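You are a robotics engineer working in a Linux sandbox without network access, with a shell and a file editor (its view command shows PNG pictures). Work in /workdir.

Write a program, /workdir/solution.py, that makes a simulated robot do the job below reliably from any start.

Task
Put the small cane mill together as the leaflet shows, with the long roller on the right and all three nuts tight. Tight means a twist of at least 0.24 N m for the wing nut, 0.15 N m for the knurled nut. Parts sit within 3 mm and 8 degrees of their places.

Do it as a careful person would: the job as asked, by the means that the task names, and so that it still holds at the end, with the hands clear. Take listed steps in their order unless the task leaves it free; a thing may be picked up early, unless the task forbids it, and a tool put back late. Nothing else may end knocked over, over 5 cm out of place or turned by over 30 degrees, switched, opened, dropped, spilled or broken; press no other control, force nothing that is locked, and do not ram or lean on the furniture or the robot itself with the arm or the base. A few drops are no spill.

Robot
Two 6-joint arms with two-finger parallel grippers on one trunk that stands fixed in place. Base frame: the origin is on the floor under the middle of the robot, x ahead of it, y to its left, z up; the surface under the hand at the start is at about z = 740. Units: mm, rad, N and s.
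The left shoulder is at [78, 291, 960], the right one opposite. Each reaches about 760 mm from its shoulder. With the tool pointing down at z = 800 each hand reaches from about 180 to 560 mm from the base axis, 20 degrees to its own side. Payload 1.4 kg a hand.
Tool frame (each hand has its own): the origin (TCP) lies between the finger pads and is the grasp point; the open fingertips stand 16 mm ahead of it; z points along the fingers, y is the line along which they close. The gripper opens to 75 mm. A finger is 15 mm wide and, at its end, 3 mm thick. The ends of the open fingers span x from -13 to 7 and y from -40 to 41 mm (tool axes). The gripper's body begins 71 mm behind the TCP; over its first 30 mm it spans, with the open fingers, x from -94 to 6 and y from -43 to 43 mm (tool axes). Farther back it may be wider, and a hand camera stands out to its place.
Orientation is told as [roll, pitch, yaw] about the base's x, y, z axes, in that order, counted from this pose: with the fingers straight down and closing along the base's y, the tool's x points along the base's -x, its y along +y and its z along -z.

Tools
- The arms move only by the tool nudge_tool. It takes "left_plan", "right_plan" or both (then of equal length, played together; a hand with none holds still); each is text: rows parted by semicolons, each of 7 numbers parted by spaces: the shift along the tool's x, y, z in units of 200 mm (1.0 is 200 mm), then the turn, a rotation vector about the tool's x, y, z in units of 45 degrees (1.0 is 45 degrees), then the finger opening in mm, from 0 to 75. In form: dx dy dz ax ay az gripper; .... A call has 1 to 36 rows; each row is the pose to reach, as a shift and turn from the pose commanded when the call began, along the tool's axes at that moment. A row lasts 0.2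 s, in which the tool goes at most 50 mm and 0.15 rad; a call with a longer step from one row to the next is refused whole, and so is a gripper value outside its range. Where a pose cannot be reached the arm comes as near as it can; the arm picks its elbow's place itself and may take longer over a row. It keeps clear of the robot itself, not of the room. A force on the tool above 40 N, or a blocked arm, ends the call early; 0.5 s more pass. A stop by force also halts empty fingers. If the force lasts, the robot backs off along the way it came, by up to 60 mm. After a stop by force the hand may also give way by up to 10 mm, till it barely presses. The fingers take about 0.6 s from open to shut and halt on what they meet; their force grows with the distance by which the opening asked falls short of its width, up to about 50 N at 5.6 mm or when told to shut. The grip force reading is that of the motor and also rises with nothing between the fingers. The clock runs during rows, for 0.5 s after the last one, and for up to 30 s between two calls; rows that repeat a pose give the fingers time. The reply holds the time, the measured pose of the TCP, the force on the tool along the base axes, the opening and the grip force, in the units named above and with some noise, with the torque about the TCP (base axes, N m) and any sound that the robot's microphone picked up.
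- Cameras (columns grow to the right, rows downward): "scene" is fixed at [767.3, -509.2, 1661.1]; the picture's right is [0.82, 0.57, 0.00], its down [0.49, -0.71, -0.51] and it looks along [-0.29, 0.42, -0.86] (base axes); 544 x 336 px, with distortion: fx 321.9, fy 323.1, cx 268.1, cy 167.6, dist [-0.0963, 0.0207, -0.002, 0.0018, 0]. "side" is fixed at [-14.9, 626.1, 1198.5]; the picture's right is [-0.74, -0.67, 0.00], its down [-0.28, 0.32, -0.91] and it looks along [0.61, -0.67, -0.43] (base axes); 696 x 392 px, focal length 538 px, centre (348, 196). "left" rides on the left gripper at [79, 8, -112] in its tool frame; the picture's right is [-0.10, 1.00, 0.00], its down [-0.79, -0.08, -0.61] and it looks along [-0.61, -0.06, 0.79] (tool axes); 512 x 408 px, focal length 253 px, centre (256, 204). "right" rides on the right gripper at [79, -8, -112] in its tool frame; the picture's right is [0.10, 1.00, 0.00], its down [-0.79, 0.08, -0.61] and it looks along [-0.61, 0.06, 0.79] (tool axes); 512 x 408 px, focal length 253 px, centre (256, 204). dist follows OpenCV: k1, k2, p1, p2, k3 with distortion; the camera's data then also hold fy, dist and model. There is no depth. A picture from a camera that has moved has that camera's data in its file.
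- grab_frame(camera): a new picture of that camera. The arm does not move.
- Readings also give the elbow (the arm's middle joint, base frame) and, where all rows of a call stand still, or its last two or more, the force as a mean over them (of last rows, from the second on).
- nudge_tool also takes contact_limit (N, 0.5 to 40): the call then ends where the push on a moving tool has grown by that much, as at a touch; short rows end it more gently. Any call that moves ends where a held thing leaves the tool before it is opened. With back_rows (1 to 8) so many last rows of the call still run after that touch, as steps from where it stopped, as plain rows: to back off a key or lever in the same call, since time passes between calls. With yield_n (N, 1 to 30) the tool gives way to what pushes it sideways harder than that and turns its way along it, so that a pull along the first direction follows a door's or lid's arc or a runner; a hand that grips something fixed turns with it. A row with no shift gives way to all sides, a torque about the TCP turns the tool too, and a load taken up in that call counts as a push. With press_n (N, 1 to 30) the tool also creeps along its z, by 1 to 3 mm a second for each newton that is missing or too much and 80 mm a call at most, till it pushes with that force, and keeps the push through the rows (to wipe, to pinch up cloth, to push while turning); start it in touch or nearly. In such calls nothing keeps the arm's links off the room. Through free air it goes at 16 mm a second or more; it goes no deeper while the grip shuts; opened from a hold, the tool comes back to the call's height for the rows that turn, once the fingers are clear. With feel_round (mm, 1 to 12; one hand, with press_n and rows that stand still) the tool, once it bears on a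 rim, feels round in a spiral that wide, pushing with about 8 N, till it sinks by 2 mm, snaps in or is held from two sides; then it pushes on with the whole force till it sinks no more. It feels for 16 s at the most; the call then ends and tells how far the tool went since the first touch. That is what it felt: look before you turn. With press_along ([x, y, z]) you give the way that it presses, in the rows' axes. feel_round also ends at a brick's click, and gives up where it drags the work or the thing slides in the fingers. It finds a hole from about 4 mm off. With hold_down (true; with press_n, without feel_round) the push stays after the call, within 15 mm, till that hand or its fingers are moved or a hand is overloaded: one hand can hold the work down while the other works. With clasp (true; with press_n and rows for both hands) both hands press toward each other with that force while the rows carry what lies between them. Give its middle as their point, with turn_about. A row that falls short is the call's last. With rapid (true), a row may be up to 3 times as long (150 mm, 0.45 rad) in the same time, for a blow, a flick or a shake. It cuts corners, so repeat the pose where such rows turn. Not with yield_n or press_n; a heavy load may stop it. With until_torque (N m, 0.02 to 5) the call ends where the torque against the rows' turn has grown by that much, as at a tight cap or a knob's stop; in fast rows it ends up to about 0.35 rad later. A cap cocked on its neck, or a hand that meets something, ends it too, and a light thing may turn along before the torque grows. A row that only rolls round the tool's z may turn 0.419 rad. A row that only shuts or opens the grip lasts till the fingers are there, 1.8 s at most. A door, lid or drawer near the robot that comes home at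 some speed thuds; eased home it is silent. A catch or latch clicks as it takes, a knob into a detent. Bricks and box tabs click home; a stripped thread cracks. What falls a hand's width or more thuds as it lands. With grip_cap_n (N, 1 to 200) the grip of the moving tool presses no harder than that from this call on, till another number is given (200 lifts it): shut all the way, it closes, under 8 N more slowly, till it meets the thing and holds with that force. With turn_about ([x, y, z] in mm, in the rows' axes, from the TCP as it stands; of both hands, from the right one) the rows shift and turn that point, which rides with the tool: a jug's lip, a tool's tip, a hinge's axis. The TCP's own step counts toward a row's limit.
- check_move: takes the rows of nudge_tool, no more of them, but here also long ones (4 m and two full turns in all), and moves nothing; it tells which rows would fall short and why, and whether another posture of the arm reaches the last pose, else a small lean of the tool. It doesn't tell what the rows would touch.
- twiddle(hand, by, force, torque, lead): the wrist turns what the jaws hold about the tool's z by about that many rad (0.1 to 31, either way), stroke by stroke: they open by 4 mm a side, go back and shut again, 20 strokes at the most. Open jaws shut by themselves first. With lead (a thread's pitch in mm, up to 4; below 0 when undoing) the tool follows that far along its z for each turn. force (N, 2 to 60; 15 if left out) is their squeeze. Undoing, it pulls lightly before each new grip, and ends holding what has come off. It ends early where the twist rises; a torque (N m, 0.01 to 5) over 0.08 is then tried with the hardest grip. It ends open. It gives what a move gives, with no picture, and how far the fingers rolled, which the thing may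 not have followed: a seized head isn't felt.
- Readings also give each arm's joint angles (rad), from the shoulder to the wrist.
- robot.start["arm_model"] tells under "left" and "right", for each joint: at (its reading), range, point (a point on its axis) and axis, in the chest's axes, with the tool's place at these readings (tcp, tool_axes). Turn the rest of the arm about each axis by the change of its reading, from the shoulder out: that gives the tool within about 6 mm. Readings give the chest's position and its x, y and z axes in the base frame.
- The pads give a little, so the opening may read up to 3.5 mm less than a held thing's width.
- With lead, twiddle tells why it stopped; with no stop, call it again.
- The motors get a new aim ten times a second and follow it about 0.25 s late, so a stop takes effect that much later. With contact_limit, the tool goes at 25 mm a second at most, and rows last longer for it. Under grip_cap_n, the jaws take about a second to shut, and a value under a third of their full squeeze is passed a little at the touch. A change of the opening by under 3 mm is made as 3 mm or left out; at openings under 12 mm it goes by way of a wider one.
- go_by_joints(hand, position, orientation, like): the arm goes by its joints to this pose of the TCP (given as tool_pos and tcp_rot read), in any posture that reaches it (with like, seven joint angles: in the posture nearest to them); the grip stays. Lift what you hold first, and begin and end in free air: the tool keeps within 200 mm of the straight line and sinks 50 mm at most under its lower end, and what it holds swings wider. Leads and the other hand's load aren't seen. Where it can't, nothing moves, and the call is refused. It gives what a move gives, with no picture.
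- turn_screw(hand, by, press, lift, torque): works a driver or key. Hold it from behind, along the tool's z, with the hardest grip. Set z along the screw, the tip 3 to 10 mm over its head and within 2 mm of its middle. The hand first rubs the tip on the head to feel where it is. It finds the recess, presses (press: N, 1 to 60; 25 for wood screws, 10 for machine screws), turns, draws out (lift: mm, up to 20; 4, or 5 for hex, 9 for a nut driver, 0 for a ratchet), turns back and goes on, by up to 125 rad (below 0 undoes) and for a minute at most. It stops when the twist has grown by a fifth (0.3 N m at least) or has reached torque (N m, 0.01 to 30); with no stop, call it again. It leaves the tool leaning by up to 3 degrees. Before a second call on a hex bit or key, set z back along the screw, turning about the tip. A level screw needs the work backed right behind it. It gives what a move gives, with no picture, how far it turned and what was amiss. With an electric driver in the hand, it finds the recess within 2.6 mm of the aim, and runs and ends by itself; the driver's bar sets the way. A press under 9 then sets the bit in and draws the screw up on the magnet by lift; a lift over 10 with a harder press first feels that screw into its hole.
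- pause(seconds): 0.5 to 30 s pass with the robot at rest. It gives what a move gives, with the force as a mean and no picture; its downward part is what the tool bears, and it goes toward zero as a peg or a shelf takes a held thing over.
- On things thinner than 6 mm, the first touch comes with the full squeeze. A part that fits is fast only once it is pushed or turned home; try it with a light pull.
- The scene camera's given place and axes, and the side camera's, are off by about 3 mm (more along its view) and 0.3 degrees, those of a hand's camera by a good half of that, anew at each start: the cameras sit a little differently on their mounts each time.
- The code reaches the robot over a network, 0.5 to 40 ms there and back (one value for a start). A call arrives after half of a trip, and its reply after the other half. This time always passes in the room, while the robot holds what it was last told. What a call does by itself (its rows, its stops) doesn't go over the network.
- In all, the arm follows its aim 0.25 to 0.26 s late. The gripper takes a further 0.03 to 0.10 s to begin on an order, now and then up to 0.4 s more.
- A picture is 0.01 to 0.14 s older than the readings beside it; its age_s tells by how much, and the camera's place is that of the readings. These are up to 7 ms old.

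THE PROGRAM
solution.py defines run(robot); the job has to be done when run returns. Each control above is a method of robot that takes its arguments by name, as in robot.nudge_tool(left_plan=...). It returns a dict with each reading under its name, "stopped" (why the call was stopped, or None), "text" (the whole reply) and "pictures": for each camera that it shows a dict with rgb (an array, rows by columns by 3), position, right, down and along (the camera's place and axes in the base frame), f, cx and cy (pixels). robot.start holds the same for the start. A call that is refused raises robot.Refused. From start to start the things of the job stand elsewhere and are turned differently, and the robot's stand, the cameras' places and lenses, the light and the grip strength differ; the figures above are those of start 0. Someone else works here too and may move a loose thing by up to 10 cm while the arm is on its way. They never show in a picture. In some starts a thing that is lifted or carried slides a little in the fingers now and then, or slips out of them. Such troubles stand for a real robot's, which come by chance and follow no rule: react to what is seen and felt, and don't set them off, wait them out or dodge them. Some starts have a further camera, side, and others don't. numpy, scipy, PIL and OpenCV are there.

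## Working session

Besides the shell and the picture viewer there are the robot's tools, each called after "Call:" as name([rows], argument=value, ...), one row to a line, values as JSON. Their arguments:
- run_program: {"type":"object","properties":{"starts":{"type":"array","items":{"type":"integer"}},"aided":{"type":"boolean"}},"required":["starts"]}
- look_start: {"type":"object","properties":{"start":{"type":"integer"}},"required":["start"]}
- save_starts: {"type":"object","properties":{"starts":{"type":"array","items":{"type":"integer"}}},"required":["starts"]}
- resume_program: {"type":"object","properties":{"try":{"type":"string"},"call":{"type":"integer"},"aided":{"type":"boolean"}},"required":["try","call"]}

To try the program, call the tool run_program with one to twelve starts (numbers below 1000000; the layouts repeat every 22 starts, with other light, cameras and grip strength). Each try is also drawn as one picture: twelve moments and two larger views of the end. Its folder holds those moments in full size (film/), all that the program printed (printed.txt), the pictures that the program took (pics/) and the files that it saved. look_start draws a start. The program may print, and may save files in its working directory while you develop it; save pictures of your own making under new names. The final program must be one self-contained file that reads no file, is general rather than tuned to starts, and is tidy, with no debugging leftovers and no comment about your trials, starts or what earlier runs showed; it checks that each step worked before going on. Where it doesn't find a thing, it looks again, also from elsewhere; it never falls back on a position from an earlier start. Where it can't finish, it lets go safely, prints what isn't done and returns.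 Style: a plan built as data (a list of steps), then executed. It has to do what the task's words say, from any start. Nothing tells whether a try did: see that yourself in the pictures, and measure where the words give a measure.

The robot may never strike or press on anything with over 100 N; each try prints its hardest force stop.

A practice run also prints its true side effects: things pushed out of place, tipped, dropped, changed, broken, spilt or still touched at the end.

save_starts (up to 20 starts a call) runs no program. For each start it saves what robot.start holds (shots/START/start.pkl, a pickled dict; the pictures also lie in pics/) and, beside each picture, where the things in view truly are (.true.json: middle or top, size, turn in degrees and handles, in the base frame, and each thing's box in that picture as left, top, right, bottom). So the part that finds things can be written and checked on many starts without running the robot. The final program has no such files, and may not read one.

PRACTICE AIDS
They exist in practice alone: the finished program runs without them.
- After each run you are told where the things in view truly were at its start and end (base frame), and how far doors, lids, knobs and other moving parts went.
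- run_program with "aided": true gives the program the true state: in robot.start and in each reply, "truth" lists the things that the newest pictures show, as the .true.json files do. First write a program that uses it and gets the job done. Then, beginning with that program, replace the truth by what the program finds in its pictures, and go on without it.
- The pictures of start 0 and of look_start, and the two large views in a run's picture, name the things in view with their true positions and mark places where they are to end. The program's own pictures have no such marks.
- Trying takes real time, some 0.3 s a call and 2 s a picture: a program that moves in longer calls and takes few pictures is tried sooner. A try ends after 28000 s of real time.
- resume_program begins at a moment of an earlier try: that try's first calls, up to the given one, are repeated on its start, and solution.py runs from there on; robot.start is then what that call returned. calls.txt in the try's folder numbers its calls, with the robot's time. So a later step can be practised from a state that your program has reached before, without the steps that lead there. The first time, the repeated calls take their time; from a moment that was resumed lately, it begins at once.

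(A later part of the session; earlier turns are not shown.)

Call:
run_program(starts=[0,1,2,3,4,5,6,7], aided=true)

```text
start 0: the program ran to its end; ended at 454 s after 266 calls; force stops 0; side effects: none; picture: runs/029_start0/film.png
truly, at the start (base frame, mm): brass bush middle [416.0, 31.0, 750.0], turned -126.0 degrees; short roller middle [654.0, 249.0, 799.0], turned -104.0 degrees; mill gear middle [620.0, -220.0, 749.0], turned -90.0 degrees; brass bush middle [558.0, 138.0, 750.0], turned -115.0 degrees; long roller middle [637.0, 179.0, 811.0], turned -104.0 degrees; mill gear middle [619.0, -304.0, 749.0], turned -97.0 degrees; bridge plate middle [439.0, 191.0, 757.0], turned -51.0 degrees; mill crank middle [553.0, -306.0, 770.0], turned -95.0 degrees; drain strainer middle [549.0, 247.0, 755.0], turned -99.0 degrees; wing nut middle [401.0, -101.0, 750.0], turned -23.0 degrees; wing nut middle [412.0, -284.0, 750.0], turned 30.0 degrees; knurled nut middle [344.0, -231.0, 747.0], turned -108.0 degrees; bridge rest middle [439.0, 191.0, 746.0], turned -51.0 degrees; drilled block middle [646.0, 214.0, 751.0], turned -104.0 degrees
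truly, at the end (base frame, mm): brass bush middle [535.0, -26.0, 791.0], turned -105.0 degrees; short roller middle [535.0, -26.0, 838.0], turned -121.0 degrees; mill gear middle [620.0, -220.0, 749.0], turned -90.0 degrees; brass bush middle [535.0, -74.0, 792.0], turned -172.0 degrees; long roller middle [535.0, -75.0, 851.0], turned -136.0 degrees; mill gear middle [619.0, -304.0, 749.0], turned -97.0 degrees; bridge plate middle [341.0, 60.0, 745.0], turned 0.0 degrees; mill crank middle [553.0, -306.0, 770.0], turned -95.0 degrees; drain strainer middle [476.0, -51.0, 795.0], turned -155.0 degrees; wing nut middle [401.0, -101.0, 750.0], turned -23.0 degrees; wing nut middle [412.0, -284.0, 750.0], turned 30.0 degrees; knurled nut middle [344.0, -231.0, 747.0], turned -108.0 degrees; bridge rest middle [439.0, 191.0, 746.0], turned -51.0 degrees
0 ok #15 26s; 1 ok #50 85s; 2 ok #89 149s; 3 ok #122 204s; 4 ok #165 276s; 5 ok #214 354s;   the right arm was stopped: out of reach
  the right arm was stopped: out of reach
  the right arm was stopped: out of reach
  the right arm was stopped: out of reach
  the right arm was stopped: out of reach
6 FAILED #262 442s

real 453 s, waited 403, cpu 42

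start 1: the program ran to its end; ended at 550 s after 332 calls; force stops 0; side effects: moenda bridge is still touched; picture: runs/029_start1/film.png
truly, at the start (base frame, mm): brass bush middle [515.0, 104.0, 750.0], turned -84.0 degrees; short roller middle [616.0, 187.0, 799.0], turned -82.0 degrees; mill gear middle [625.0, -230.0, 749.0], turned -62.0 degrees; brass bush middle [522.0, 198.0, 750.0], turned -92.0 degrees; long roller middle [626.0, 115.0, 811.0], turned -82.0 degrees; mill gear middle [626.0, -347.0, 749.0], turned -69.0 degrees; bridge plate middle [408.0, 129.0, 757.0], turned -124.0 degrees; mill crank middle [538.0, -299.0, 770.0], turned -100.0 degrees; drain strainer middle [535.0, 256.0, 755.0], turned -68.0 degrees; wing nut middle [407.0, -122.0, 750.0], turned 4.0 degrees; wing nut middle [342.0, -199.0, 750.0], turned 8.0 degrees; knurled nut middle [371.0, -319.0, 747.0], turned -88.0 degrees; bridge rest middle [408.0, 129.0, 746.0], turned -124.0 degrees; drilled block middle [621.0, 151.0, 751.0], turned -82.0 degrees
truly, at the end (base frame, mm): brass bush middle [535.0, -74.0, 791.0], turned -94.0 degrees; short roller middle [537.0, -26.0, 838.0], turned -119.0 degrees; mill gear middle [625.0, -230.0, 749.0], turned -62.0 degrees; brass bush middle [535.0, -26.0, 791.0], turned -87.0 degrees; long roller middle [535.0, -73.0, 851.0], turned -135.0 degrees; mill gear middle [626.0, -347.0, 749.0], turned -69.0 degrees; bridge plate middle [510.0, -58.0, 985.0], turned -90.0 degrees; mill crank middle [538.0, -299.0, 770.0], turned -100.0 degrees; drain strainer middle [476.0, -51.0, 795.0], turned -87.0 degrees; wing nut middle [407.0, -122.0, 750.0], turned 4.0 degrees; wing nut middle [342.0, -199.0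, 750.0], turned 8.0 degrees; knurled nut middle [371.0, -319.0, 747.0], turned -88.0 degrees; bridge rest middle [408.0, 129.0, 746.0], turned -124.0 degrees; drilled block middle [617.0, 152.0, 751.0], turned -83.0 degrees; cane mill leaflet middle [860.0, -69.0, 873.0], turned -86.0 degrees
0 ok #15 25s; 1 ok #46 76s; 2 ok #93 152s;   the right arm was stopped: out of reach
3 ok #133 218s;   the right arm was stopped: out of reach
4 ok #177 287s; 5 ok #220 357s;   the plate does not go in
  no free way for the right arm
  no free way for the right arm
6 FAILED #328 545s
  no free way for the right arm
  no free way for the left arm

real 609 s, waited 551, cpu 49

start 2: the program ran to its end; ended at 959 s after 538 calls; force stops 0; side effects: none; picture: runs/029_start2/film.png
truly, at the start (base frame, mm): brass bush middle [446.0, 17.0, 750.0], turned -67.0 degrees; short roller middle [642.0, 193.0, 799.0], turned -87.0 degrees; mill gear middle [627.0, -189.0, 749.0], turned -100.0 degrees; brass bush middle [547.0, 159.0, 750.0], turned -82.0 degrees; long roller middle [646.0, 121.0, 811.0], turned -87.0 degrees; mill gear middle [615.0, -278.0, 749.0], turned -91.0 degrees; bridge plate middle [471.0, 197.0, 757.0], turned -97.0 degrees; mill crank middle [533.0, -265.0, 770.0], turned -85.0 degrees; drain strainer middle [560.0, 289.0, 755.0], turned -106.0 degrees; wing nut middle [445.0, -175.0, 750.0], turned -55.0 degrees; wing nut middle [394.0, -233.0, 750.0], turned 7.0 degrees; knurled nut middle [567.0, -366.0, 747.0], turned -97.0 degrees; bridge rest middle [471.0, 197.0, 746.0], turned -97.0 degrees; drilled block middle [644.0, 157.0, 751.0], turned -87.0 degrees
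truly, at the end (base frame, mm): brass bush middle [535.0, -26.0, 791.0], turned 20.0 degrees; short roller middle [535.0, -26.0, 838.0], turned -120.0 degrees; mill gear middle [627.0, -189.0, 749.0], turned -100.0 degrees; brass bush middle [534.0, -74.0, 791.0], turned -124.0 degrees; long roller middle [535.0, -74.0, 850.0], turned -135.0 degrees; mill gear middle [615.0, -278.0, 749.0], turned -91.0 degrees; bridge plate middle [535.0, -50.0, 863.0], turned -90.0 degrees; mill crank middle [533.0, -265.0, 770.0], turned -85.0 degrees; drain strainer middle [476.0, -50.0, 795.0], turned -135.0 degrees; wing nut middle [445.0, -175.0, 750.0], turned -55.0 degrees; wing nut middle [535.0, 35.0, 881.0], turned 47.0 degrees; knurled nut middle [567.0, -366.0, 747.0], turned -97.0 degrees; bridge rest middle [470.0, 197.0, 746.0], turned -97.0 degrees
0 ok #15 26s; 1 ok #62 102s; 2 ok #111 195s;   the bush is not where it was
3 ok #164 281s; 4 ok #248 416s; 5 ok #296 502s; 6 ok #368 625s; 7 ok #412 698s;   the fingers missed the wing nut
  the fingers missed the wing nut
  the fingers missed the wing nut
  the fingers missed the wing nut
  the fingers missed the wing nut
8 FAILED #533 947s

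real 895 s, waited 825, cpu 62

start 3: the program ran to its end; ended at 2434 s after 1301 calls; force stops 0; side effects: none; picture: runs/029_start3/film.png
truly, at the start (base frame, mm): brass bush middle [538.0, 106.0, 750.0], turned -71.0 degrees; short roller middle [629.0, 177.0, 799.0], turned -78.0 degrees; mill gear middle [605.0, -232.0, 749.0], turned -114.0 degrees; brass bush middle [461.0, 175.0, 750.0], turned -69.0 degrees; long roller middle [643.0, 106.0, 811.0], turned -78.0 degrees; mill gear middle [618.0, -325.0, 749.0], turned -107.0 degrees; bridge plate middle [365.0, 88.0, 757.0], turned -80.0 degrees; mill crank middle [526.0, -249.0, 770.0], turned -86.0 degrees; drain strainer middle [434.0, 251.0, 755.0], turned -107.0 degrees; wing nut middle [422.0, -111.0, 750.0], turned -32.0 degrees; wing nut middle [423.0, -227.0, 750.0], turned 16.0 degrees; knurled nut middle [442.0, -341.0, 747.0], turned -77.0 degrees
truly, at the end (base frame, mm): brass bush middle [535.0, -74.0, 791.0], turned -49.0 degrees; short roller middle [535.0, -26.0, 838.0], turned -95.0 degrees; mill gear middle [535.0, -26.0, 879.0], turned -87.0 degrees; brass bush middle [535.0, -26.0, 791.0], turned -31.0 degrees; long roller middle [535.0, -74.0, 851.0], turned -170.0 degrees; mill gear middle [535.0, -73.0, 879.0], turned -80.0 degrees; bridge plate middle [535.0, -50.0, 863.0], turned -89.0 degrees; mill crank middle [585.0, -63.0, 919.0], turned 13.0 degrees; drain strainer middle [476.0, -51.0, 795.0], turned -142.0 degrees; wing nut middle [535.0, 35.0, 879.0], turned -44.0 degrees; wing nut middle [535.0, -135.0, 879.0], turned 16.0 degrees; knurled nut middle [535.0, -74.0, 910.0], turned -163.0 degrees; bridge rest middle [364.0, 88.0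, 746.0], turned -79.0 degrees
0 ok #15 25s; 1 ok #56 90s;   the bush does not go in
  no free way for the right arm
  no free way for the right arm
2 ok #298 478s; 3 ok #340 547s; 4 ok #388 630s; 5 ok #432 702s;   the right arm was stopped: out of reach
  the right arm was stopped: stopped in row 11 (right hand): the held thing left the tool; the commanded pose is now the measured one
6 ok #613 1023s; 7 ok #647 1081s;   the fingers missed the wing nut
  the fingers missed the wing nut
  the fingers missed the wing nut
8 ok #812 1422s; 9 ok #849 1478s;   the fingers missed the wing nut
10 ok #957 1778s;   the gear is not where it was
11 ok #1021 1874s; 12 ok #1068 1952s; 13 ok #1131 2056s; 14 ok #1170 2120s; 15 ok #1178 2137s; 16 ok #1283 2399s; 17 ok #1288 2412s; 18 ok #1300 2429s; 19 ok #1301 2434s; 
real 2328 s, waited 2186, cpu 137

start 4: the program ran to its end; ended at 1983 s after 1014 calls; force stops 0; side effects: none; picture: runs/029_start4/film.png
truly, at the start (base frame, mm): brass bush middle [427.0, -4.0, 750.0], turned -93.0 degrees; short roller middle [628.0, 160.0, 799.0], turned -60.0 degrees; mill gear middle [707.0, -191.0, 749.0], turned -82.0 degrees; brass bush middle [520.0, 128.0, 750.0], turned -102.0 degrees; long roller middle [664.0, 97.0, 811.0], turned -60.0 degrees; mill gear middle [624.0, -318.0, 749.0], turned -90.0 degrees; bridge plate middle [401.0, 178.0, 757.0], turned -115.0 degrees; mill crank middle [530.0, -259.0, 770.0], turned -91.0 degrees; drain strainer middle [544.0, 234.0, 755.0], turned -95.0 degrees; wing nut middle [472.0, -211.0, 750.0], turned -9.0 degrees; wing nut middle [413.0, -324.0, 750.0], turned 16.0 degrees; knurled nut middle [434.0, -380.0, 747.0], turned -122.0 degrees; bridge rest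 middle [401.0, 178.0, 746.0], turned -115.0 degrees
truly, at the end (base frame, mm): brass bush middle [535.0, -26.0, 791.0], turned -19.0 degrees; short roller middle [535.0, -26.0, 838.0], turned -102.0 degrees; mill gear middle [534.0, -74.0, 879.0], turned -77.0 degrees; brass bush middle [534.0, -74.0, 791.0], turned -54.0 degrees; long roller middle [534.0, -74.0, 851.0], turned -77.0 degrees; mill gear middle [535.0, -26.0, 880.0], turned -4.0 degrees; bridge plate middle [534.0, -50.0, 863.0], turned -90.0 degrees; mill crank middle [584.0, -60.0, 919.0], turned 16.0 degrees; drain strainer middle [476.0, -51.0, 795.0], turned -134.0 degrees; wing nut middle [535.0, -135.0, 879.0], turned -7.0 degrees; wing nut middle [535.0, 35.0, 879.0], turned 5.0 degrees; knurled nut middle [534.0, -74.0, 910.0], turned 178.0 degrees; bridge rest middle [402.0, 177.0, 746.0], turned -115.0 degrees
0 ok #15 25s; 1 ok #55 96s; 2 ok #98 166s; 3 ok #171 290s; 4 ok #221 366s; 5 ok #304 490s; 6 ok #364 591s; 7 ok #415 675s;   the fingers missed the wing nut
8 ok #554 980s; 9 ok #592 1044s; 10 ok #686 1331s; 11 ok #732 1401s; 12 ok #781 1478s; 13 ok #841 1576s; 14 ok #877 1638s; 15 ok #887 1658s; 16 ok #988 1937s; 17 ok #992 1949s;   the fingers missed the knurled nut
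18 ok #1013 1978s; 19 ok #1014 1983s; 
real 2000 s, waited 1897, cpu 96

start 5: the program ran to its end; ended at 1807 s after 929 calls; force stops 0; side effects: none; picture: runs/029_start5/film.png
truly, at the start (base frame, mm): brass bush middle [507.0, 160.0, 750.0], turned -77.0 degrees; short roller middle [625.0, 173.0, 799.0], turned -77.0 degrees; mill gear middle [643.0, -114.0, 749.0], turned -77.0 degrees; brass bush middle [553.0, 117.0, 750.0], turned -103.0 degrees; long roller middle [642.0, 103.0, 811.0], turned -77.0 degrees; mill gear middle [552.0, -383.0, 749.0], turned -97.0 degrees; bridge plate middle [425.0, 149.0, 757.0], turned -107.0 degrees; mill crank middle [632.0, -243.0, 770.0], turned -75.0 degrees; drain strainer middle [528.0, 283.0, 755.0], turned -72.0 degrees; wing nut middle [386.0, -231.0, 750.0], turned -25.0 degrees; wing nut middle [460.0, -226.0, 750.0], turned -16.0 degrees; knurled nut middle [386.0, -313.0, 747.0], turned -102.0 degrees; bridge rest middle [425.0, 149.0, 746.0], turned -107.0 degrees; drilled block middle [634.0, 138.0, 751.0], turned -77.0 degrees
truly, at the end (base frame, mm): brass bush middle [467.0, 150.0, 752.0], turned -90.0 degrees; short roller middle [441.0, 42.0, 762.0], turned -70.0 degrees; mill gear middle [535.0, -74.0, 879.0], turned -77.0 degrees; brass bush middle [535.0, -74.0, 791.0], turned -131.0 degrees; long roller middle [535.0, -74.0, 851.0], turned -167.0 degrees; mill gear middle [541.0, -24.0, 878.0], turned -19.0 degrees; bridge plate middle [535.0, -51.0, 863.0], turned -90.0 degrees; mill crank middle [585.0, -62.0, 919.0], turned 15.0 degrees; drain strainer middle [475.0, -50.0, 795.0], turned -103.0 degrees; wing nut middle [535.0, -135.0, 879.0], turned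 51.0 degrees; wing nut middle [535.0, 35.0, 879.0], turned 9.0 degrees; knurled nut middle [535.0, -74.0, 910.0], turned -77.0 degrees; bridge rest middle [421.0, 154.0, 746.0], turned -110.0 degrees
0 ok #15 26s; 1 ok #59 99s; 2 ok #100 165s; 3 ok #139 228s; 4 ok #187 300s; 5 ok #230 371s; 6 ok #278 449s; 7 ok #314 513s;   the fingers missed the wing nut
  the fingers missed the wing nut
  the fingers missed the wing nut
  the fingers missed the wing nut
8 ok #444 823s; 9 ok #478 881s;   the right arm was stopped: stopped in row 2 (right hand): the held thing left the tool; the commanded pose is now the measured one
  the fingers missed the wing nut
10 ok #600 1178s; 11 ok #641 1236s; 12 ok #705 1340s; 13 ok #766 1440s; 14 ok #802 1496s; 15 ok #814 1520s; 16 ok #911 1771s; 17 ok #916 1785s; 18 ok #928 1802s; 19 ok #929 1807s; 
real 1850 s, waited 1743, cpu 100

start 6: the program ran to its end; ended at 244 s after 133 calls; force stops 0; side effects: none; picture: runs/029_start6/film.png
truly, at the start (base frame, mm): brass bush middle [442.0, -98.0, 750.0], turned -115.0 degrees; short roller middle [635.0, 142.0, 799.0], turned -94.0 degrees; mill gear middle [623.0, -323.0, 749.0], turned -75.0 degrees; brass bush middle [456.0, -15.0, 750.0], turned -76.0 degrees; long roller middle [630.0, 70.0, 811.0], turned -94.0 degrees; mill gear middle [660.0, -454.0, 749.0], turned -91.0 degrees; bridge plate middle [480.0, 123.0, 757.0], turned -95.0 degrees; mill crank middle [542.0, -381.0, 770.0], turned -80.0 degrees; drain strainer middle [561.0, 141.0, 755.0], turned -100.0 degrees; wing nut middle [393.0, -267.0, 750.0], turned -41.0 degrees; wing nut middle [481.0, -361.0, 750.0], turned 21.0 degrees; knurled nut middle [412.0, -384.0, 747.0], turned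 -58.0 degrees; bridge rest middle [480.0, 123.0, 746.0], turned -95.0 degrees
truly, at the end (base frame, mm): brass bush middle [462.0, -172.0, 795.0], turned -178.0 degrees; short roller middle [635.0, 142.0, 799.0], turned -94.0 degrees; mill gear middle [623.0, -323.0, 749.0], turned -75.0 degrees; brass bush middle [535.0, -126.0, 791.0], turned -47.0 degrees; long roller middle [630.0, 70.0, 811.0], turned -94.0 degrees; mill gear middle [660.0, -454.0, 749.0], turned -91.0 degrees; bridge plate middle [480.0, 123.0, 757.0], turned -95.0 degrees; mill crank middle [542.0, -381.0, 770.0], turned -80.0 degrees; drain strainer middle [477.0, -149.0, 795.0], turned -112.0 degrees; wing nut middle [393.0, -267.0, 750.0], turned -41.0 degrees; wing nut middle [481.0, -361.0, 750.0], turned 21.0 degrees; knurled nut middle [412.0, -384.0, 747.0], turned -58.0 degrees; bridge rest middle [480.0, 123.0, 746.0], turned -95.0 degrees
0 ok #15 25s; 1 ok #56 98s; 2 ok #95 166s;   the left arm was stopped: out of reach
  no free way for the right arm
  no free way for the right arm
3 FAILED #126 226s
  the right arm was stopped: out of reach

real 290 s, waited 257, cpu 27

start 7: the program ran to its end; ended at 850 s after 494 calls; force stops 0; side effects: none; picture: runs/029_start7/film.png
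truly, at the start (base frame, mm): brass bush middle [544.0, 131.0, 750.0], turned -57.0 degrees; short roller middle [629.0, 204.0, 799.0], turned -75.0 degrees; mill gear middle [641.0, -182.0, 749.0], turned -60.0 degrees; brass bush middle [479.0, 209.0, 750.0], turned -91.0 degrees; long roller middle [647.0, 135.0, 811.0], turned -75.0 degrees; mill gear middle [639.0, -360.0, 749.0], turned -75.0 degrees; bridge plate middle [370.0, 81.0, 757.0], turned -106.0 degrees; mill crank middle [412.0, -293.0, 770.0], turned -92.0 degrees; drain strainer middle [484.0, 157.0, 755.0], turned -107.0 degrees; wing nut middle [344.0, -105.0, 750.0], turned -52.0 degrees; wing nut middle [416.0, -184.0, 750.0], turned -2.0 degrees; knurled nut middle [572.0, -264.0, 747.0], turned -68.0 degrees; bridge rest middle [370.0, 81.0, 746.0], turned -106.0 degrees; drilled block middle [638.0, 169.0, 751.0], turned -75.0 degrees
truly, at the end (base frame, mm): brass bush middle [535.0, -74.0, 792.0], turned -53.0 degrees; short roller middle [524.0, -23.0, 840.0], turned -119.0 degrees; mill gear middle [641.0, -182.0, 749.0], turned -60.0 degrees; brass bush middle [534.0, -26.0, 794.0], turned -62.0 degrees; long roller middle [647.0, 135.0, 811.0], turned -74.0 degrees; mill gear middle [639.0, -360.0, 749.0], turned -75.0 degrees; bridge plate middle [370.0, 81.0, 757.0], turned -106.0 degrees; mill crank middle [412.0, -293.0, 770.0], turned -92.0 degrees; drain strainer middle [476.0, -51.0, 795.0], turned -160.0 degrees; wing nut middle [344.0, -105.0, 750.0], turned -52.0 degrees; wing nut middle [416.0, -184.0, 750.0], turned -2.0 degrees; knurled nut middle [572.0, -264.0, 747.0], turned -68.0 degrees; bridge rest middle [370.0, 81.0, 746.0], turned -106.0 degrees
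0 ok #15 25s; 1 ok #53 85s; 2 ok #118 183s;   the bush does not go in
3 ok #294 472s;   the left arm was stopped: stopped in row 13 (left hand): the held thing left the tool; the commanded pose is now the measured one
  the short roller does not show in its seat
  the short roller is nowhere to be seen
  the short roller is nowhere to be seen
  the short roller is nowhere to be seen
4 FAILED #494 850s

real 793 s, waited 706, cpu 78
```

```bash
cd /workdir && awk 'NR%6==1' v/mon.txt | cut -c1-90 | head -12; grep -h "out of reach\|key \|REFUSED\|cpu gap" runs/029_*/log.txt | cut -c1-260 | awk '{$1="";$2="";print}' | sort | uniq -c | sort -rn | head -30; sed -n '/===== 6/,$p' runs/029_start0/log.txt | cut -c1-220 | head -60
```

```text
23:00:39 Mem: 3984 238 3838 13 61 3745 0.00 0.03 0.08 1/130 5332
23:06:39 Mem: 3984 1355 2393 13 462 2629 0.70 0.84 0.45 1/166 5457
23:12:39 Mem: 3984 1062 2658 13 494 2922 0.39 0.69 0.52 2/155 5532
23:18:39 Mem: 3984 793 3063 13 358 3191 0.21 0.41 0.45 2/144 5594
23:24:39 Mem: 3984 800 3179 13 236 3184 0.24 0.20 0.33 2/142 5630
23:30:39 Mem: 3984 790 3221 13 194 3194 0.00 0.07 0.23 2/141 5666
23:36:39 Mem: 3984 470 3542 13 192 3514 0.00 0.03 0.15 2/134 5729
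   1092   key stops so far 1
    858   key stops so far 2
    848   key stops so far 4
    107   key stops so far 3
     11   key stopped in row 12 (left hand) the arm was blocked (hand on something outside); the commanded pose is now the measured one
      4   key stopped in row 14 (left hand) the arm was blocked (hand on something outside); the commanded pose is now the measured one
      4   TROUBLE the right arm was stopped: out of reach @ move < follow < travel < inspect < fetch < fit_part
      2   key stopped in row 4 (left hand) the held thing left the tool; the commanded pose is now the measured one
      2   key stopped in row 16 (right hand) the torque grew by the amount asked; the commanded pose is now the measured one
      2   key right hand out of reach, approached as far as the arm can row 3 (row 3: the arm would meet the robot's body; short by 17.0 mm and 0.0 rad)
      2   TROUBLE the right arm was stopped: out of reach @ move < follow < travel < park < inspect < fetch < fit_part
      1   key stopped in row 5 (left hand) the held thing left the tool; the commanded pose is now the measured one
      1   key stopped in row 4 (right hand) the torque grew by the amount asked; the commanded pose is now the measured one
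      1   key stopped in row 2 (right hand) the held thing left the tool; the commanded pose is now the measured one
      1   key stopped in row 16 (left hand) the torque grew by the amount asked; the commanded pose is now the measured one
      1   key stopped in row 15 (right hand) the torque grew by the amount asked; the commanded pose is now the measured one
      1   key stopped in row 15 (left hand) the torque grew by the amount asked; the commanded pose is now the measured one
      1   key stopped in row 14 (right hand) the torque grew by the amount asked; the commanded pose is now the measured one
      1   key stopped in row 13 (left hand) the held thing left the tool; the commanded pose is now the measured one
      1   key stopped in row 12 (left hand) the torque grew by the amount asked; the commanded pose is now the measured one
      1   key stopped in row 11 (right hand) the held thing left the tool; the commanded pose is now the measured one
      1   key stopped in row 10 (right hand) the torque grew by the amount asked; the commanded pose is now the measured one
      1   key stopped in row 10 (left hand) the held thing left the tool; the commanded pose is now the measured one
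      1   key right hand out of reach, approached as far as the arm can row 9 (row 9: joint 4 at its end (1 is at the shoulder); short by 5.0 mm and 0.0 rad)
      1   key right hand out of reach, approached as far as the arm can row 3 (row 3: the arm would meet the robot's body; short by 16.0 mm and 0.0 rad)
      1   key right hand out of reach, approached as far as the arm can row 25 (row 25: the arm would meet the robot's body; short by 3.0 mm and 0.0 rad)
      1   key right hand out of reach, approached as far as the arm can row 20 (row 20: joint 4 at its end (1 is at the shoulder); short by 3.0 mm and 0.017 rad)
      1   key right hand out of reach, approached as far as the arm can row 2 (row 2: the arm can't take that pose from this posture; short by 12.0 mm and 0.035 rad)
      1   key right hand out of reach, approached as far as the arm can row 18 (row 18: joint 4 at its end (1 is at the shoulder); short by 4.0 mm and 0.017 rad)
      1   key right hand out of reach, approached as far as the arm can row 1 (row 1: the arm would meet the robot's body; short by 6.0 mm and 0.0 rad)
#214 354s ===== 6 lay the bridge plate on
#215 360s key stops so far 1
#215 360s travel r [ 300. -380. 1020.] miss [1. 0. 0.] cpu 0.3 sim 6
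#216 365s key stops so far 1
#216 365s travel l [431. 201. 819.] miss [ 0. -1. -1.] cpu 0.4 sim 6
#217 365s look l plate uns OK 0.86/228 mill 0.49 [-96.1 242.3  11.8] lean 0.3 yaw 129 | err [-1.6  1.6  0.3] tilt 0 yaw -51.0
#217 365s TAKE plate left cost 0.0 at [437. 193. 752.] head -52 tilt 20 goal [340.  60. 740.]
#218 368s key stops so far 1
#218 368s travel l [435. 196. 794.] miss [-0.  1.  0.] cpu 0.4 sim 3
#219 368s look l plate  OK 0.87/260 mill 0.49 [-95.9 242.   11.7] lean 0.2 yaw 129 | err [-1.3  1.3  0.2] tilt 0 yaw -51.0
#220 370s key stops so far 1
#220 370s glide l  moved [ -2.2  -1.1 -13.2] F [-0.3  0.8 -1.3] open 53.8
#221 373s key stops so far 1
#221 373s ease l miss [ 0.2 -0.4  0.1] [0.2 0.1 0. ] trail [-5. -0.  7. -8. -3. -1.] w 0.0 q3 1.89
#222 373s look l plate  OK 0.83/260 mill 0.43 [-95.8 241.9  11.7] lean 0.0 yaw 129 | err [-1.3  1.3  0.3] tilt 0 yaw -51.0
#223 376s key stops so far 1
#223 376s ease l miss [-0.8 -1.1 -0.1] [-0.3 -0.3  0.1] trail [-5.  2.  2. -2. -1. -3.] w 0.0 q3 1.91
#224 376s look l plate  OK 0.83/260 mill 0.44 [-95.8 241.9  11.7] lean 0.1 yaw 129 | err [-1.3  1.3  0.3] tilt 0 yaw -51.0
#225 377s key stops so far 1
#225 377s set_grip l 0.0 moved [0.6 0.8 0.2] F [-2.8  0.6 -0.2] open 31.7
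#226 377s look l plate  OK 0.81/260 mill 0.43 [-95.9 242.   11.7] lean 0.1 yaw 129 | err [-1.3  1.3  0.4] tilt 0 yaw -51.0
#227 380s key stops so far 1
#227 380s glide l  moved [-2.5  0.9 32.1] F [ 1.2 -0.1 -5.5] open 31.7
#227 380s lift l 35.0 moved [-2.5  0.9 32.1] F [ 1.2 -0.1 -5.5] open 31.7
#228 380s look l plate uns OK 0.83/260 mill 0.48 [-98.8 242.8  44.8] lean 0.5 yaw 129 | err [-2.3  2.1  1.4] tilt 0 yaw -51.0
#229 385s key stops so far 1
#229 385s travel l [336.  60. 783.] miss [-4.  3. -1.] cpu 0.5 sim 5
#230 385s look l plate uns OK 0.85/260 mill 0.56 [-195.9  112.1   22.5] lean 1.0 yaw -179 | err [-2.8  1.6  2. ] tilt 1 yaw 0.0
#231 388s key stops so far 1
#231 388s ease l miss [ 0.   1.3 -0.7] [ 0.1  0.4 -0.1] trail [-2.  1.  4. -5.  2.  2.] w 4.2 q3 2.00
#232 390s key stops so far 1
#232 390s dip l 8.3 moved [-2.1 -0.  -2.7] F [-3.1  3.8  1.2] open 31.7
#233 391s key stops so far 1
#234 392s key stops so far 1
#234 392s set_grip l 49.7 moved [-0.1 -0.2 -0. ] F [ 0.6 -1.3 -0.5] open 49.8
#235 395s key stops so far 1
#235 395s glide l  moved [-0.4  0.8 26.2] F [ 0.5 -0.7 -0.9] open 49.8
#235 395s lift l 27.6 moved [-0.4  0.8 26.2] F [ 0.5 -0.7 -0.9] open 49.8
#236 395s look l plate uns OK 0.94/260 mill 0.59 [-195.1  110.    -0.5] lean 0.1 yaw -180 | err [-4.1  1.4  0.1] tilt 0 yaw 0.0
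#236 395s TAKE plate right cost 3.5 at [337.  61. 740.] head -0 tilt 40 goal [531. -51. 859.]
#237 400s key stops so far 1
#237 400s travel l [ 300.  380. 1020.] miss [ 1.  0. -1.] cpu 0.3 sim 6
#238 406s key right hand out of reach, approached as far as the arm can row 25 (row 25: the arm would meet the robot's body; short by 3.0 mm and 0.0 rad)
#238 406s key stops so far 1
#239 407s key stops so far 1
#239 407s TROUBLE the right arm was stopped: out of reach @ move < follow < travel < grasp < take < fetch < fit_part
#240 408s key stops so far 1
#241 409s key stops so far 1
#241 409s set_grip r 71.8 moved [-0.2  0.2  0. ] F [-0.7 -3.2 -0.4] open 71.9
#242 412s key stops so far 1
#242 412s glide r  moved [-0.2 -1.8 42.6] F [ 0.  -2.  -2.2] open 71.9
#242 412s lift r 45.0 moved [-0.2 -1.8 42.6] F [ 0.  -2.  -2.2] open 71.9
#243 413s key right hand out of reach, approached as far as the arm can row 1 (row 1: the arm would meet the robot's body; short by 6.0 mm and 0.0 rad)
#243 413s key stops so far 1
#244 414s key stops so far 1
#244 414s TROUBLE the right arm was stopped: out of reach @ move < follow < travel < inspect < fetch < fit_part
#245 415s key stops so far 1
#246 416s key stops so far 1
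#246 416s set_grip r 92.9 moved [0. 0. 0.] F [ 0.8  0.2 -0.1] open 74.9
#247 420s key stops so far 1
```

```bash
cd /workdir && cat > lg.sh <<'EOF'
#!/bin/bash
# lg.sh RUN START from to
f=$(ls -d runs/$(printf %03d $1)_start$2)/log.txt
awk -v a=$3 -v b=$4 '{n=substr($1,2)+0; if(n>=a&&n<=b) print}' $f | grep -v "stops so far" | grep -v "${5:-zzzz}" | sed -e 's/  */ /g' -e 's/\[ /[/g' -e 's/\. / /g' -e 's/\.\]/]/g' | cut -c1-${W:-190}
EOF
chmod +x lg.sh; grep -h "TROUBLE" runs/029_start[1-7]/log.txt | cut -c1-200 | wc -l; for s in 1 2 3 4 5 6 7; do echo == $s; grep -h "TROUBLE\|STOPPED\|out of reach," runs/029_start$s/log.txt | cut -c1-150 | grep -v "torque grew" | sed 's/; the commanded.*//' ; done
```

```text
41
== 1
#85 145s STOPPED stopped in row 12 (left hand): the arm was blocked (hand on something outside)
#94 157s key right hand out of reach, approached as far as the arm can row 18 (row 18: joint 4 at its end (1 is at the shoulder); short by 4.0 mm and 
#95 157s TROUBLE the right arm was stopped: out of reach @ move < follow < travel < park < inspect < fetch < fit_part
#124 209s STOPPED stopped in row 12 (left hand): the arm was blocked (hand on something outside)
#134 223s key right hand out of reach, approached as far as the arm can row 20 (row 20: joint 4 at its end (1 is at the shoulder); short by 3.0 mm and
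#135 223s TROUBLE the right arm was stopped: out of reach @ move < follow < travel < park < inspect < fetch < fit_part
#318 527s TROUBLE the plate does not go in @ run < fit_part
#322 534s TROUBLE no free way for the right arm @ travel < set_down < recover
#328 545s TROUBLE no free way for the right arm @ travel < set_down < recover
#332 550s TROUBLE no free way for the right arm @ travel < set_down < recover
#332 550s TROUBLE no free way for the left arm @ travel < park < clear_hands
== 2
#115 205s TROUBLE the bush is not where it was @ confirm < inspect < fetch < fit_part
#156 274s STOPPED stopped in row 12 (left hand): the arm was blocked (hand on something outside)
#425 736s STOPPED stopped in row 10 (left hand): the held thing left the tool
#475 830s TROUBLE the fingers missed the wing nut @ shut < tighten
#489 859s TROUBLE the fingers missed the wing nut @ shut < tighten
#503 888s TROUBLE the fingers missed the wing nut @ shut < tighten
#514 907s TROUBLE the fingers missed the wing nut @ shut < tighten
#529 938s TROUBLE the fingers missed the wing nut @ shut < tighten
== 3
#92 158s STOPPED stopped in row 12 (left hand): the arm was blocked (hand on something outside)
#187 287s STOPPED stopped in row 12 (left hand): the arm was blocked (hand on something outside)
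#195 292s TROUBLE the bush does not go in @ run < fit_part
#223 348s TROUBLE no free way for the right arm @ travel < watch < approach < run < fit_part
#247 396s TROUBLE no free way for the right arm @ travel < watch < approach < run < fit_part
#290 470s STOPPED stopped in row 14 (left hand): the arm was blocked (hand on something outside)
#332 540s STOPPED stopped in row 12 (left hand): the arm was blocked (hand on something outside)
#456 747s key right hand out of reach, approached as far as the arm can row 2 (row 2: the arm can't take that pose from this posture; short by 12.0 mm
#457 748s TROUBLE the right arm was stopped: out of reach @ move < ease < approach < run < fit_part
#482 788s STOPPED stopped in row 11 (right hand): the held thing left the tool
#483 789s TROUBLE the right arm was stopped: stopped in row 11 (right hand): the held thing left the tool
#655 1102s TROUBLE the fingers missed the wing nut @ shut < tighten
#667 1122s STOPPED stopped in row 4 (left hand): the held thing left the tool
#720 1212s STOPPED stopped in row 4 (left hand): the held thing left the tool
#738 1234s TROUBLE the fingers missed the wing nut @ shut < tighten
#792 1390s TROUBLE the fingers missed the wing nut @ shut < tighten
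#923 1707s TROUBLE the fingers missed the wing nut @ shut < tighten
#965 1789s TROUBLE the gear is not where it was @ confirm < grasp < take < fetch < fit_part
== 4
#131 225s STOPPED stopped in row 12 (left hand): the arm was blocked (hand on something outside)
#136 231s STOPPED stopped in row 14 (left hand): the arm was blocked (hand on something outside)
#427 710s TROUBLE the fingers missed the wing nut @ shut < tighten
#486 877s STOPPED stopped in row 5 (left hand): the held thing left the tool
#998 1958s TROUBLE the fingers missed the knurled nut @ shut < turn_crank
== 5
#131 222s STOPPED stopped in row 12 (left hand): the arm was blocked (hand on something outside)
#352 627s TROUBLE the fingers missed the wing nut @ shut < tighten
#366 656s TROUBLE the fingers missed the wing nut @ shut < tighten
#380 685s TROUBLE the fingers missed the wing nut @ shut < tighten
#394 714s TROUBLE the fingers missed the wing nut @ shut < tighten
#486 901s STOPPED stopped in row 2 (right hand): the held thing left the tool
#487 902s TROUBLE the right arm was stopped: stopped in row 2 (right hand): the held thing left the tool
#497 918s TROUBLE the fingers missed the wing nut @ shut < tighten
== 6
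#117 212s key left hand out of reach, approached as far as the arm can row 20 (row 20: the arm would meet the other arm; short by 4.0 mm and 0.0 rad)
#118 213s TROUBLE the left arm was stopped: out of reach @ move < follow < travel < watch < approach < run < fit_part
#122 219s TROUBLE no free way for the right arm @ travel < set_down < recover
#126 226s TROUBLE no free way for the right arm @ travel < set_down < recover
#130 232s key right hand out of reach, approached as far as the arm can row 9 (row 9: joint 4 at its end (1 is at the shoulder); short by 5.0 mm and 0
#131 233s TROUBLE the right arm was stopped: out of reach @ move < follow < glide < lift < recover
== 7
#88 145s STOPPED stopped in row 14 (left hand): the arm was blocked (hand on something outside)
#155 245s STOPPED stopped in row 12 (left hand): the arm was blocked (hand on something outside)
#160 251s STOPPED stopped in row 14 (left hand): the arm was blocked (hand on something outside)
#236 378s TROUBLE the bush does not go in @ run < fit_part
#286 466s STOPPED stopped in row 12 (left hand): the arm was blocked (hand on something outside)
#309 501s STOPPED stopped in row 13 (left hand): the held thing left the tool
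#310 502s TROUBLE the left arm was stopped: stopped in row 13 (left hand): the held thing left the tool
#354 567s TROUBLE the short roller does not show in its seat @ fit_part
#403 667s TROUBLE the short roller is nowhere to be seen @ find < fetch < fit_part
#447 755s TROUBLE the short roller is nowhere to be seen @ find < fetch < fit_part
#491 844s TROUBLE the short roller is nowhere to be seen @ find < fetch < fit_part
```

```bash
cd /workdir && ./lg.sh 29 3 74 200 "travel\|glide" | cut -c1-170 | head -130
```

```text
#75 132s look l bush OK 0.60/143 mill 0.50 [1.3 24.1 66.3] lean 0.6 yaw 45 | err [-0.4 5.2 -0.1] tilt 1 yaw -18.0
#76 132s look r bush OK 0.50/46 mill 0.50 [0.7 24 66.6] lean 0.6 yaw 39 | err [-0.9 5.1 0.2] tilt 1 yaw -18.0
#77 135s ease l miss [0.5 -0.5 -1.3] [-0.1 0 0.1] trail [-2 5 -3 1 -5 -6] w 0.4 q3 0.83
#77 135s miss 0.97
#78 138s ease l miss [-0.4 1.6 -3 ] [0.2 0.2 0.1] trail [-1 4 -7 3 -5 -6] w 0.4 q3 0.84
#78 138s miss 1.05
#79 141s ease l miss [-1.9 -0.4 -1.5] [0.5 0.4 -0.1] trail [-3 0 -1 -4 -6 -7] w 0.4 q3 0.82
#79 141s miss 1.79
#80 144s ease l miss [-0.7 2 -4.6] [0.6 0.4 -0 ] trail [-3 -4 0 -6 -7 -6] w 0.4 q3 0.83
#80 144s miss 1.34
#81 147s ease l miss [1 -1.5 6 ] [-0.7 -0.4 -0.2] trail [-2 2 -3 -3 -5 -5] w 0.4 q3 0.84
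#81 147s miss 0.75
#82 147s look l bush OK 0.59/144 mill 0.46 [1.9 21.9 60.6] lean 0.7 yaw 45 | err [-0.7 5.1 0.3] tilt 1 yaw -12.0
#83 147s look r bush OK 0.32/43 mill 0.47 [1.3 21.7 60.9] lean 0.7 yaw 45 | err [-1.3 4.9 0.6] tilt 1 yaw -12.0
#83 147s miss 0.81
#84 150s dip l 15.6 moved [-0.9 2.1 -16.2] F [-6.6 7.6 2.1] open 24.4
#85 150s look l bush OK 0.56/83 mill 0.49 [0.4 24.8 44.4] lean 0.6 yaw 45 | err [-1.2 5 1 ] tilt 2 yaw -12.0
#86 150s look r bush NO None mill 0.47 [0.3 24.8 44.4] lean 0.5 yaw 45 | err [-1.2 5 1 ] tilt 2 yaw -12.0
#89 154s press l 30.0 moved [0.3 0.5 -1.2] F [-1.4 2.2 -0.3] open 24.4
#90 154s look l bush uns OK 0.54/83 mill 0.47 [0.5 24.7 43.2] lean 1.4 yaw 45 | err [-1 4.9 -0.1] tilt 2 yaw -12.0
#91 154s look r bush NO None mill 0.50 [0.5 24.7 43.3] lean 1.4 yaw 45 | err [-1.1 4.9 -0.1] tilt 2 yaw -12.0
#92 158s STOPPED stopped in row 12 (left hand): the arm was blocked (hand on something outside); the commanded pose is now the measured one
#92 158s key stopped in row 12 (left hand) the arm was blocked (hand on something outside); the commanded pose is now the measured one
#94 160s press l 37.5 moved [-0.3 -0.1 -0.4] F [-3.7 5.1 -1.8] open 24.4
#95 160s look l bush uns OK 0.58/82 mill 0.47 [0.3 24.4 42.9] lean 1.2 yaw 46 | err [-1.1 4.7 -0.5] tilt 2 yaw -11.0
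#96 160s look r bush NO None mill 0.47 [0.3 24.4 42.9] lean 1.3 yaw 46 | err [-1.1 4.6 -0.5] tilt 2 yaw -11.0
#99 167s lift l 20.2 moved [-1 -0.1 32.8] F [3.2 -3.5 -1.5] open 24.3
#100 167s look l bush uns OK 0.54/142 mill 0.49 [0.2 25.1 75.8] lean 0.8 yaw 46 | err [-0.2 5.2 0.4] tilt 2 yaw -10.0
#101 167s look r bush OK 0.47/43 mill 0.48 [-1.1 24.5 76.3] lean 0.8 yaw 46 | err [-1.5 4.7 1 ] tilt 2 yaw -10.0
#102 170s ease l miss [1.8 -0.8 1.7] [-0.3 -0.2 -0.1] trail [-1 2 1 -3 -3 -3] w 0.4 q3 0.81
#102 170s miss 1.48
#103 173s ease l miss [-3 1.3 -4.1] [0.5 0.6 0.1] trail [-2 -1 0 -7 -3 -6] w 0.4 q3 0.82
#103 173s miss 2.53
#104 176s ease l miss [-2.2 2.7 -3.9] [0.8 0.6 0 ] trail [-2 -3 -0 -11 -5 -6] w 0.4 q3 0.82
#104 176s miss 2.76
#105 178s ease l miss [1.3 -0.4 2.3] [-0.5 -0.5 0.1] trail [-2 2 -7 -4 -4 -6] w 0.4 q3 0.83
#105 178s miss 1.08
#106 181s ease l miss [1.7 -1.2 3.8] [-0.4 -0.6 0.2] trail [-2 4 -6 -3 -6 -7] w 0.4 q3 0.82
#106 181s miss 1.27
#107 184s ease l miss [0.7 -1.1 3.9] [-0.5 -0.2 -0.2] trail [-1 8 -8 -0 -3 -5] w 0.4 q3 0.82
#107 184s miss 0.60
#108 184s look l bush OK 0.60/145 mill 0.46 [1.5 21.3 59.1] lean 0.5 yaw 45 | err [-1.9 4.5 -0.2] tilt 1 yaw -11.0
#109 184s look r bush OK 0.30/42 mill 0.46 [1.8 21.4 59.1] lean 0.6 yaw 44 | err [-1.6 4.6 -0.3] tilt 1 yaw -11.0
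#109 184s miss 1.09
#110 187s ease l miss [1.2 -1.4 0.7] [-0.1 -0.2 0 ] trail [-2 5 -2 -2 -4 -6] w 0.4 q3 0.80
#110 187s miss 1.68
#111 190s ease l miss [-0.8 1.3 -5.9] [0.5 0.5 0.1] trail [-2 -1 2 -5 -4 -6] w 0.4 q3 0.80
#111 190s miss 0.42
#112 190s look l bush OK 0.61/118 mill 0.50 [-0.8 24.4 49.5] lean 0.7 yaw 45 | err [-1.2 4.6 0.1] tilt 1 yaw -10.0
#113 190s look r bush OK 0.56/27 mill 0.48 [-0.9 24.4 49.6] lean 0.7 yaw 45 | err [-1.3 4.5 0.2] tilt 1 yaw -10.0
#113 190s miss 0.53
#114 192s dip l 4.3 moved [0 0.1 1 ] F [-1.3 0.9 2 ] open 24.3
#115 192s look l bush OK 0.58/118 mill 0.46 [-0.9 24.4 49.6] lean 0.6 yaw 45 | err [-1.3 4.6 0.2] tilt 1 yaw -10.0
#116 192s look r bush OK 0.51/28 mill 0.46 [-0.9 24.4 49.7] lean 0.6 yaw 45 | err [-1.3 4.5 0.3] tilt 1 yaw -10.0
#119 197s press l 30.0 moved [-0.8 -1.7 -6.9] F [-2.8 4.1 -1.3] open 24.3
#120 197s look l bush uns OK 0.62/83 mill 0.46 [-1.1 24 43 ] lean 1.1 yaw 45 | err [-1.5 4.1 0.6] tilt 1 yaw -10.0
#121 197s look r bush NO None mill 0.49 [-1.1 24 43 ] lean 1.1 yaw 45 | err [-1.5 4.1 0.6] tilt 1 yaw -10.0
#124 203s press l 37.5 moved [0.4 0.4 0.1] F [-4.9 4.5 -1.4] open 24.3
#125 203s look l bush uns OK 0.61/83 mill 0.50 [-1 24 43] lean 1.5 yaw 45 | err [-2.4 4.1 0.7] tilt 2 yaw -10.0
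#126 203s look r bush NO None mill 0.49 [-1 24 43] lean 1.5 yaw 45 | err [-2.4 4.1 0.7] tilt 2 yaw -10.0
#129 210s lift l 20.3 moved [-0.9 0.5 34.3] F [-3.8 4.2 -2.8] open 24.2
#130 210s look l bush uns OK 0.55/142 mill 0.50 [-0.5 26.1 77.3] lean 2.1 yaw 46 | err [-0.9 5.1 1 ] tilt 3 yaw -9.0
#131 210s look r bush OK 0.51/46 mill 0.47 [-1.3 25.8 77.7] lean 2.0 yaw 45 | err [-1.6 4.9 1.4] tilt 3 yaw -9.0
#132 213s ease l miss [1.1 0.2 3.8] [-0.1 -0.3 0 ] trail [-1 2 3 -6 -5 -5] w 0.4 q3 0.74
#132 213s miss 0.99
#133 216s ease l miss [-1.1 1.3 -6.5] [0.5 0.3 -0.1] trail [-1 -1 -3 -1 -6 -4] w 0.4 q3 0.76
#133 216s miss 0.24
#134 216s look l bush OK 0.65/118 mill 0.44 [-0.7 24 48.9] lean 0.6 yaw 45 | err [-2.1 4.1 0.5] tilt 1 yaw -9.0
#135 216s look r bush OK 0.37/33 mill 0.50 [-0.9 24 48.9] lean 0.6 yaw 45 | err [-2.3 4 0.5] tilt 1 yaw -9.0
#135 216s miss 0.62
#136 219s ease l miss [-1.1 0.2 -8.7] [0.4 0.7 -0.1] trail [-1 -11 2 -3 -4 -3] w 0.4 q3 0.76
#136 219s miss 1.58
#137 222s ease l miss [-0.9 0.7 -8.5] [0.2 0.5 0.3] trail [-1 -18 3 -2 -3 -6] w 0.4 q3 0.76
#137 222s miss 1.24
#138 224s ease l miss [-1 1.2 -7.9] [0.4 0.4 0.2] trail [-1 -20 4 -1 -4 -8] w 0.4 q3 0.76
#138 224s miss 0.64
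#139 224s look l bush OK 0.57/118 mill 0.48 [-0.4 24 46.9] lean 0.6 yaw 45 | err [-1.8 4.1 0.5] tilt 1 yaw -10.0
#140 224s look r bush OK 0.45/27 mill 0.46 [-0.4 24 46.9] lean 0.6 yaw 45 | err [-1.8 4.1 0.5] tilt 1 yaw -10.0
#140 224s miss 1.05
#141 227s ease l miss [-1.4 0.5 -8.4] [0.2 0.2 0.4] trail [-1 -20 0 2 -5 -12] w 0.4 q3 0.78
#141 227s miss 1.12
#142 230s ease l miss [-0.5 -0.5 3.3] [0 -0 -0.3] trail [-2 -17 -0 1 -5 -10] w 0.4 q3 0.77
#142 230s miss 1.07
#143 230s look l bush OK 0.60/147 mill 0.48 [0.1 22.8 59 ] lean 0.1 yaw 45 | err [-2.3 3.8 0.6] tilt 1 yaw -10.0
#144 230s look r bush OK 0.45/42 mill 0.50 [0.1 22.8 59 ] lean 0.1 yaw 46 | err [-2.3 3.8 0.7] tilt 1 yaw -10.0
#144 230s miss 1.56
#145 233s ease l miss [1.8 -0.7 8.7] [-0.1 -0.4 -0.4] trail [-1 -11 5 -2 -5 -4] w 0.4 q3 0.82
#145 233s miss 0.77
#146 233s look l bush OK 0.67/146 mill 0.50 [2.6 22 63.8] lean 0.5 yaw 45 | err [-1.8 4.1 0.4] tilt 1 yaw -12.0
#147 233s look r bush OK 0.46/44 mill 0.49 [2.6 22 63.8] lean 0.4 yaw 44 | err [-1.8 4 0.4] tilt 1 yaw -12.0
#147 233s miss 0.32
#148 236s dip l 18.5 moved [-3.5 1 -18.1] F [-1.5 1.5 3.6] open 24.2
#149 236s look l bush OK 0.70/96 mill 0.49 [-0.8 24.5 44.9] lean 1.1 yaw 44 | err [-2.3 4.6 0.5] tilt 1 yaw -12.0
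#150 236s look r bush OK 0.54/25 mill 0.48 [-0.8 24.5 44.8] lean 1.2 yaw 44 | err [-2.2 4.6 0.4] tilt 1 yaw -12.0
#153 241s press l 30.0 moved [-0.5 -0.7 -2.5] F [0.1 0.4 -1 ] open 24.2
#154 241s look l bush uns OK 0.68/90 mill 0.47 [-1 24.4 42.8] lean 1.3 yaw 45 | err [-2.4 4.4 0.4] tilt 1 yaw -11.0
#155 241s look r bush OK 0.41/25 mill 0.49 [-0.7 24.5 42.8] lean 1.2 yaw 46 | err [-2.1 4.6 0.5] tilt 1 yaw -11.0
#158 248s press l 37.5 moved [0.2 0.4 0 ] F [-2.7 2.5 -1.7] open 24.2
#159 248s look l bush uns OK 0.71/90 mill 0.50 [-0.5 24.5 42.8] lean 1.5 yaw 46 | err [-2 4.6 0.4] tilt 1 yaw -11.0
#160 248s look r bush OK 0.47/26 mill 0.47 [-0.3 24.7 42.8] lean 1.4 yaw 45 | err [-1.7 4.7 0.4] tilt 1 yaw -11.0
#163 255s lift l 20.5 moved [-0 0.2 37.6] F [-5.1 7.6 -2.1] open 24.2
#164 255s look l bush uns OK 0.70/145 mill 0.53 [0.4 25.7 80.5] lean 1.3 yaw 45 | err [-1 4.7 0.1] tilt 1 yaw -11.0
#165 255s look r bush OK 0.37/47 mill 0.49 [-0.2 25.5 80.8] lean 1.2 yaw 48 | err [-1.6 4.4 0.5] tilt 1 yaw -11.0
#166 258s ease l miss [-3.1 2.5 -1 ] [0.4 0.6 -0.1] trail [-1 -5 -6 -3 -4 -2] w 0.4 q3 0.87
#166 258s miss 4.18
#167 261s ease l miss [-0.2 -0.4 0.4] [-0.2 -0 0 ] trail [-1 -4 -8 -2 -3 -3] w 0.4 q3 0.85
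#167 261s miss 0.50
#168 261s look l bush OK 0.66/146 mill 0.48 [-0.6 21 55.7] lean 0.2 yaw 45 | err [-2.1 4 0.3] tilt 0 yaw -14.0
#169 261s look r bush OK 0.44/44 mill 0.47 [-0.6 21 55.7] lean 0.2 yaw 45 | err [-2.1 4 0.4] tilt 0 yaw -14.0
#169 261s miss 2.65
#170 264s ease l miss [0.5 -0 2 ] [0.1 0 0.1] trail [-1 -6 -1 -8 -3 -4] w 0.4 q3 0.84
#170 264s miss 0.39
#171 264s look l bush OK 0.64/147 mill 0.48 [1.6 23.9 57.1] lean 0.1 yaw 45 | err [-1.8 4 0.7] tilt 0 yaw -13.0
#172 264s look r bush OK 0.38/45 mill 0.48 [1.5 23.9 57.2] lean 0.0 yaw 45 | err [-1.9 3.9 0.9] tilt 0 yaw -13.0
#172 264s miss 1.05
#173 267s ease l miss [3.2 -3.2 6.9] [-0.8 -0.9 -0.1] trail [-1 -3 4 -6 -3 -4] w 0.4 q3 0.84
#173 267s miss 3.21
#174 270s ease l miss [-1.9 1.2 -3.8] [0.2 0.3 -0.1] trail [-1 -1 -6 0 -2 -3] w 0.4 q3 0.87
#174 270s miss 1.33
#175 272s ease l miss [0.4 -1.5 0.3] [0 -0.3 -0.2] trail [-2 -2 -4 1 -3 -2] w 0.4 q3 0.84
#175 272s miss 1.57
#176 275s ease l miss [-0.2 -0.4 1.9] [-0.3 0 0.3] trail [-2 -1 -3 -1 -2 -5] w 0.4 q3 0.84
#176 275s miss 0.59
#177 275s look l bush OK 0.65/148 mill 0.49 [0.7 22.7 57.4] lean 0.3 yaw 45 | err [-1.7 4.7 1.1] tilt 0 yaw -13.0
#178 275s look r bush OK 0.40/45 mill 0.49 [0.8 22.7 57.4] lean 0.3 yaw 45 | err [-1.6 4.7 1.1] tilt 0 yaw -13.0
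#178 275s miss 0.47
#179 278s dip l 12.1 moved [-1.9 1.3 -9.6] F [-8.3 7.9 1.9] open 24.2
#180 278s look l bush OK 0.64/114 mill 0.51 [-1 24.4 46.8] lean 0.7 yaw 45 | err [-2.5 4.5 0.5] tilt 1 yaw -13.0
#181 278s look r bush OK 0.55/27 mill 0.49 [-0.9 24.4 46.7] lean 0.8 yaw 45 | err [-2.4 4.5 0.4] tilt 1 yaw -13.0
#184 283s press l 30.0 moved [-0.2 -1 -4.3] F [1 -0.4 -1.2] open 24.2
```

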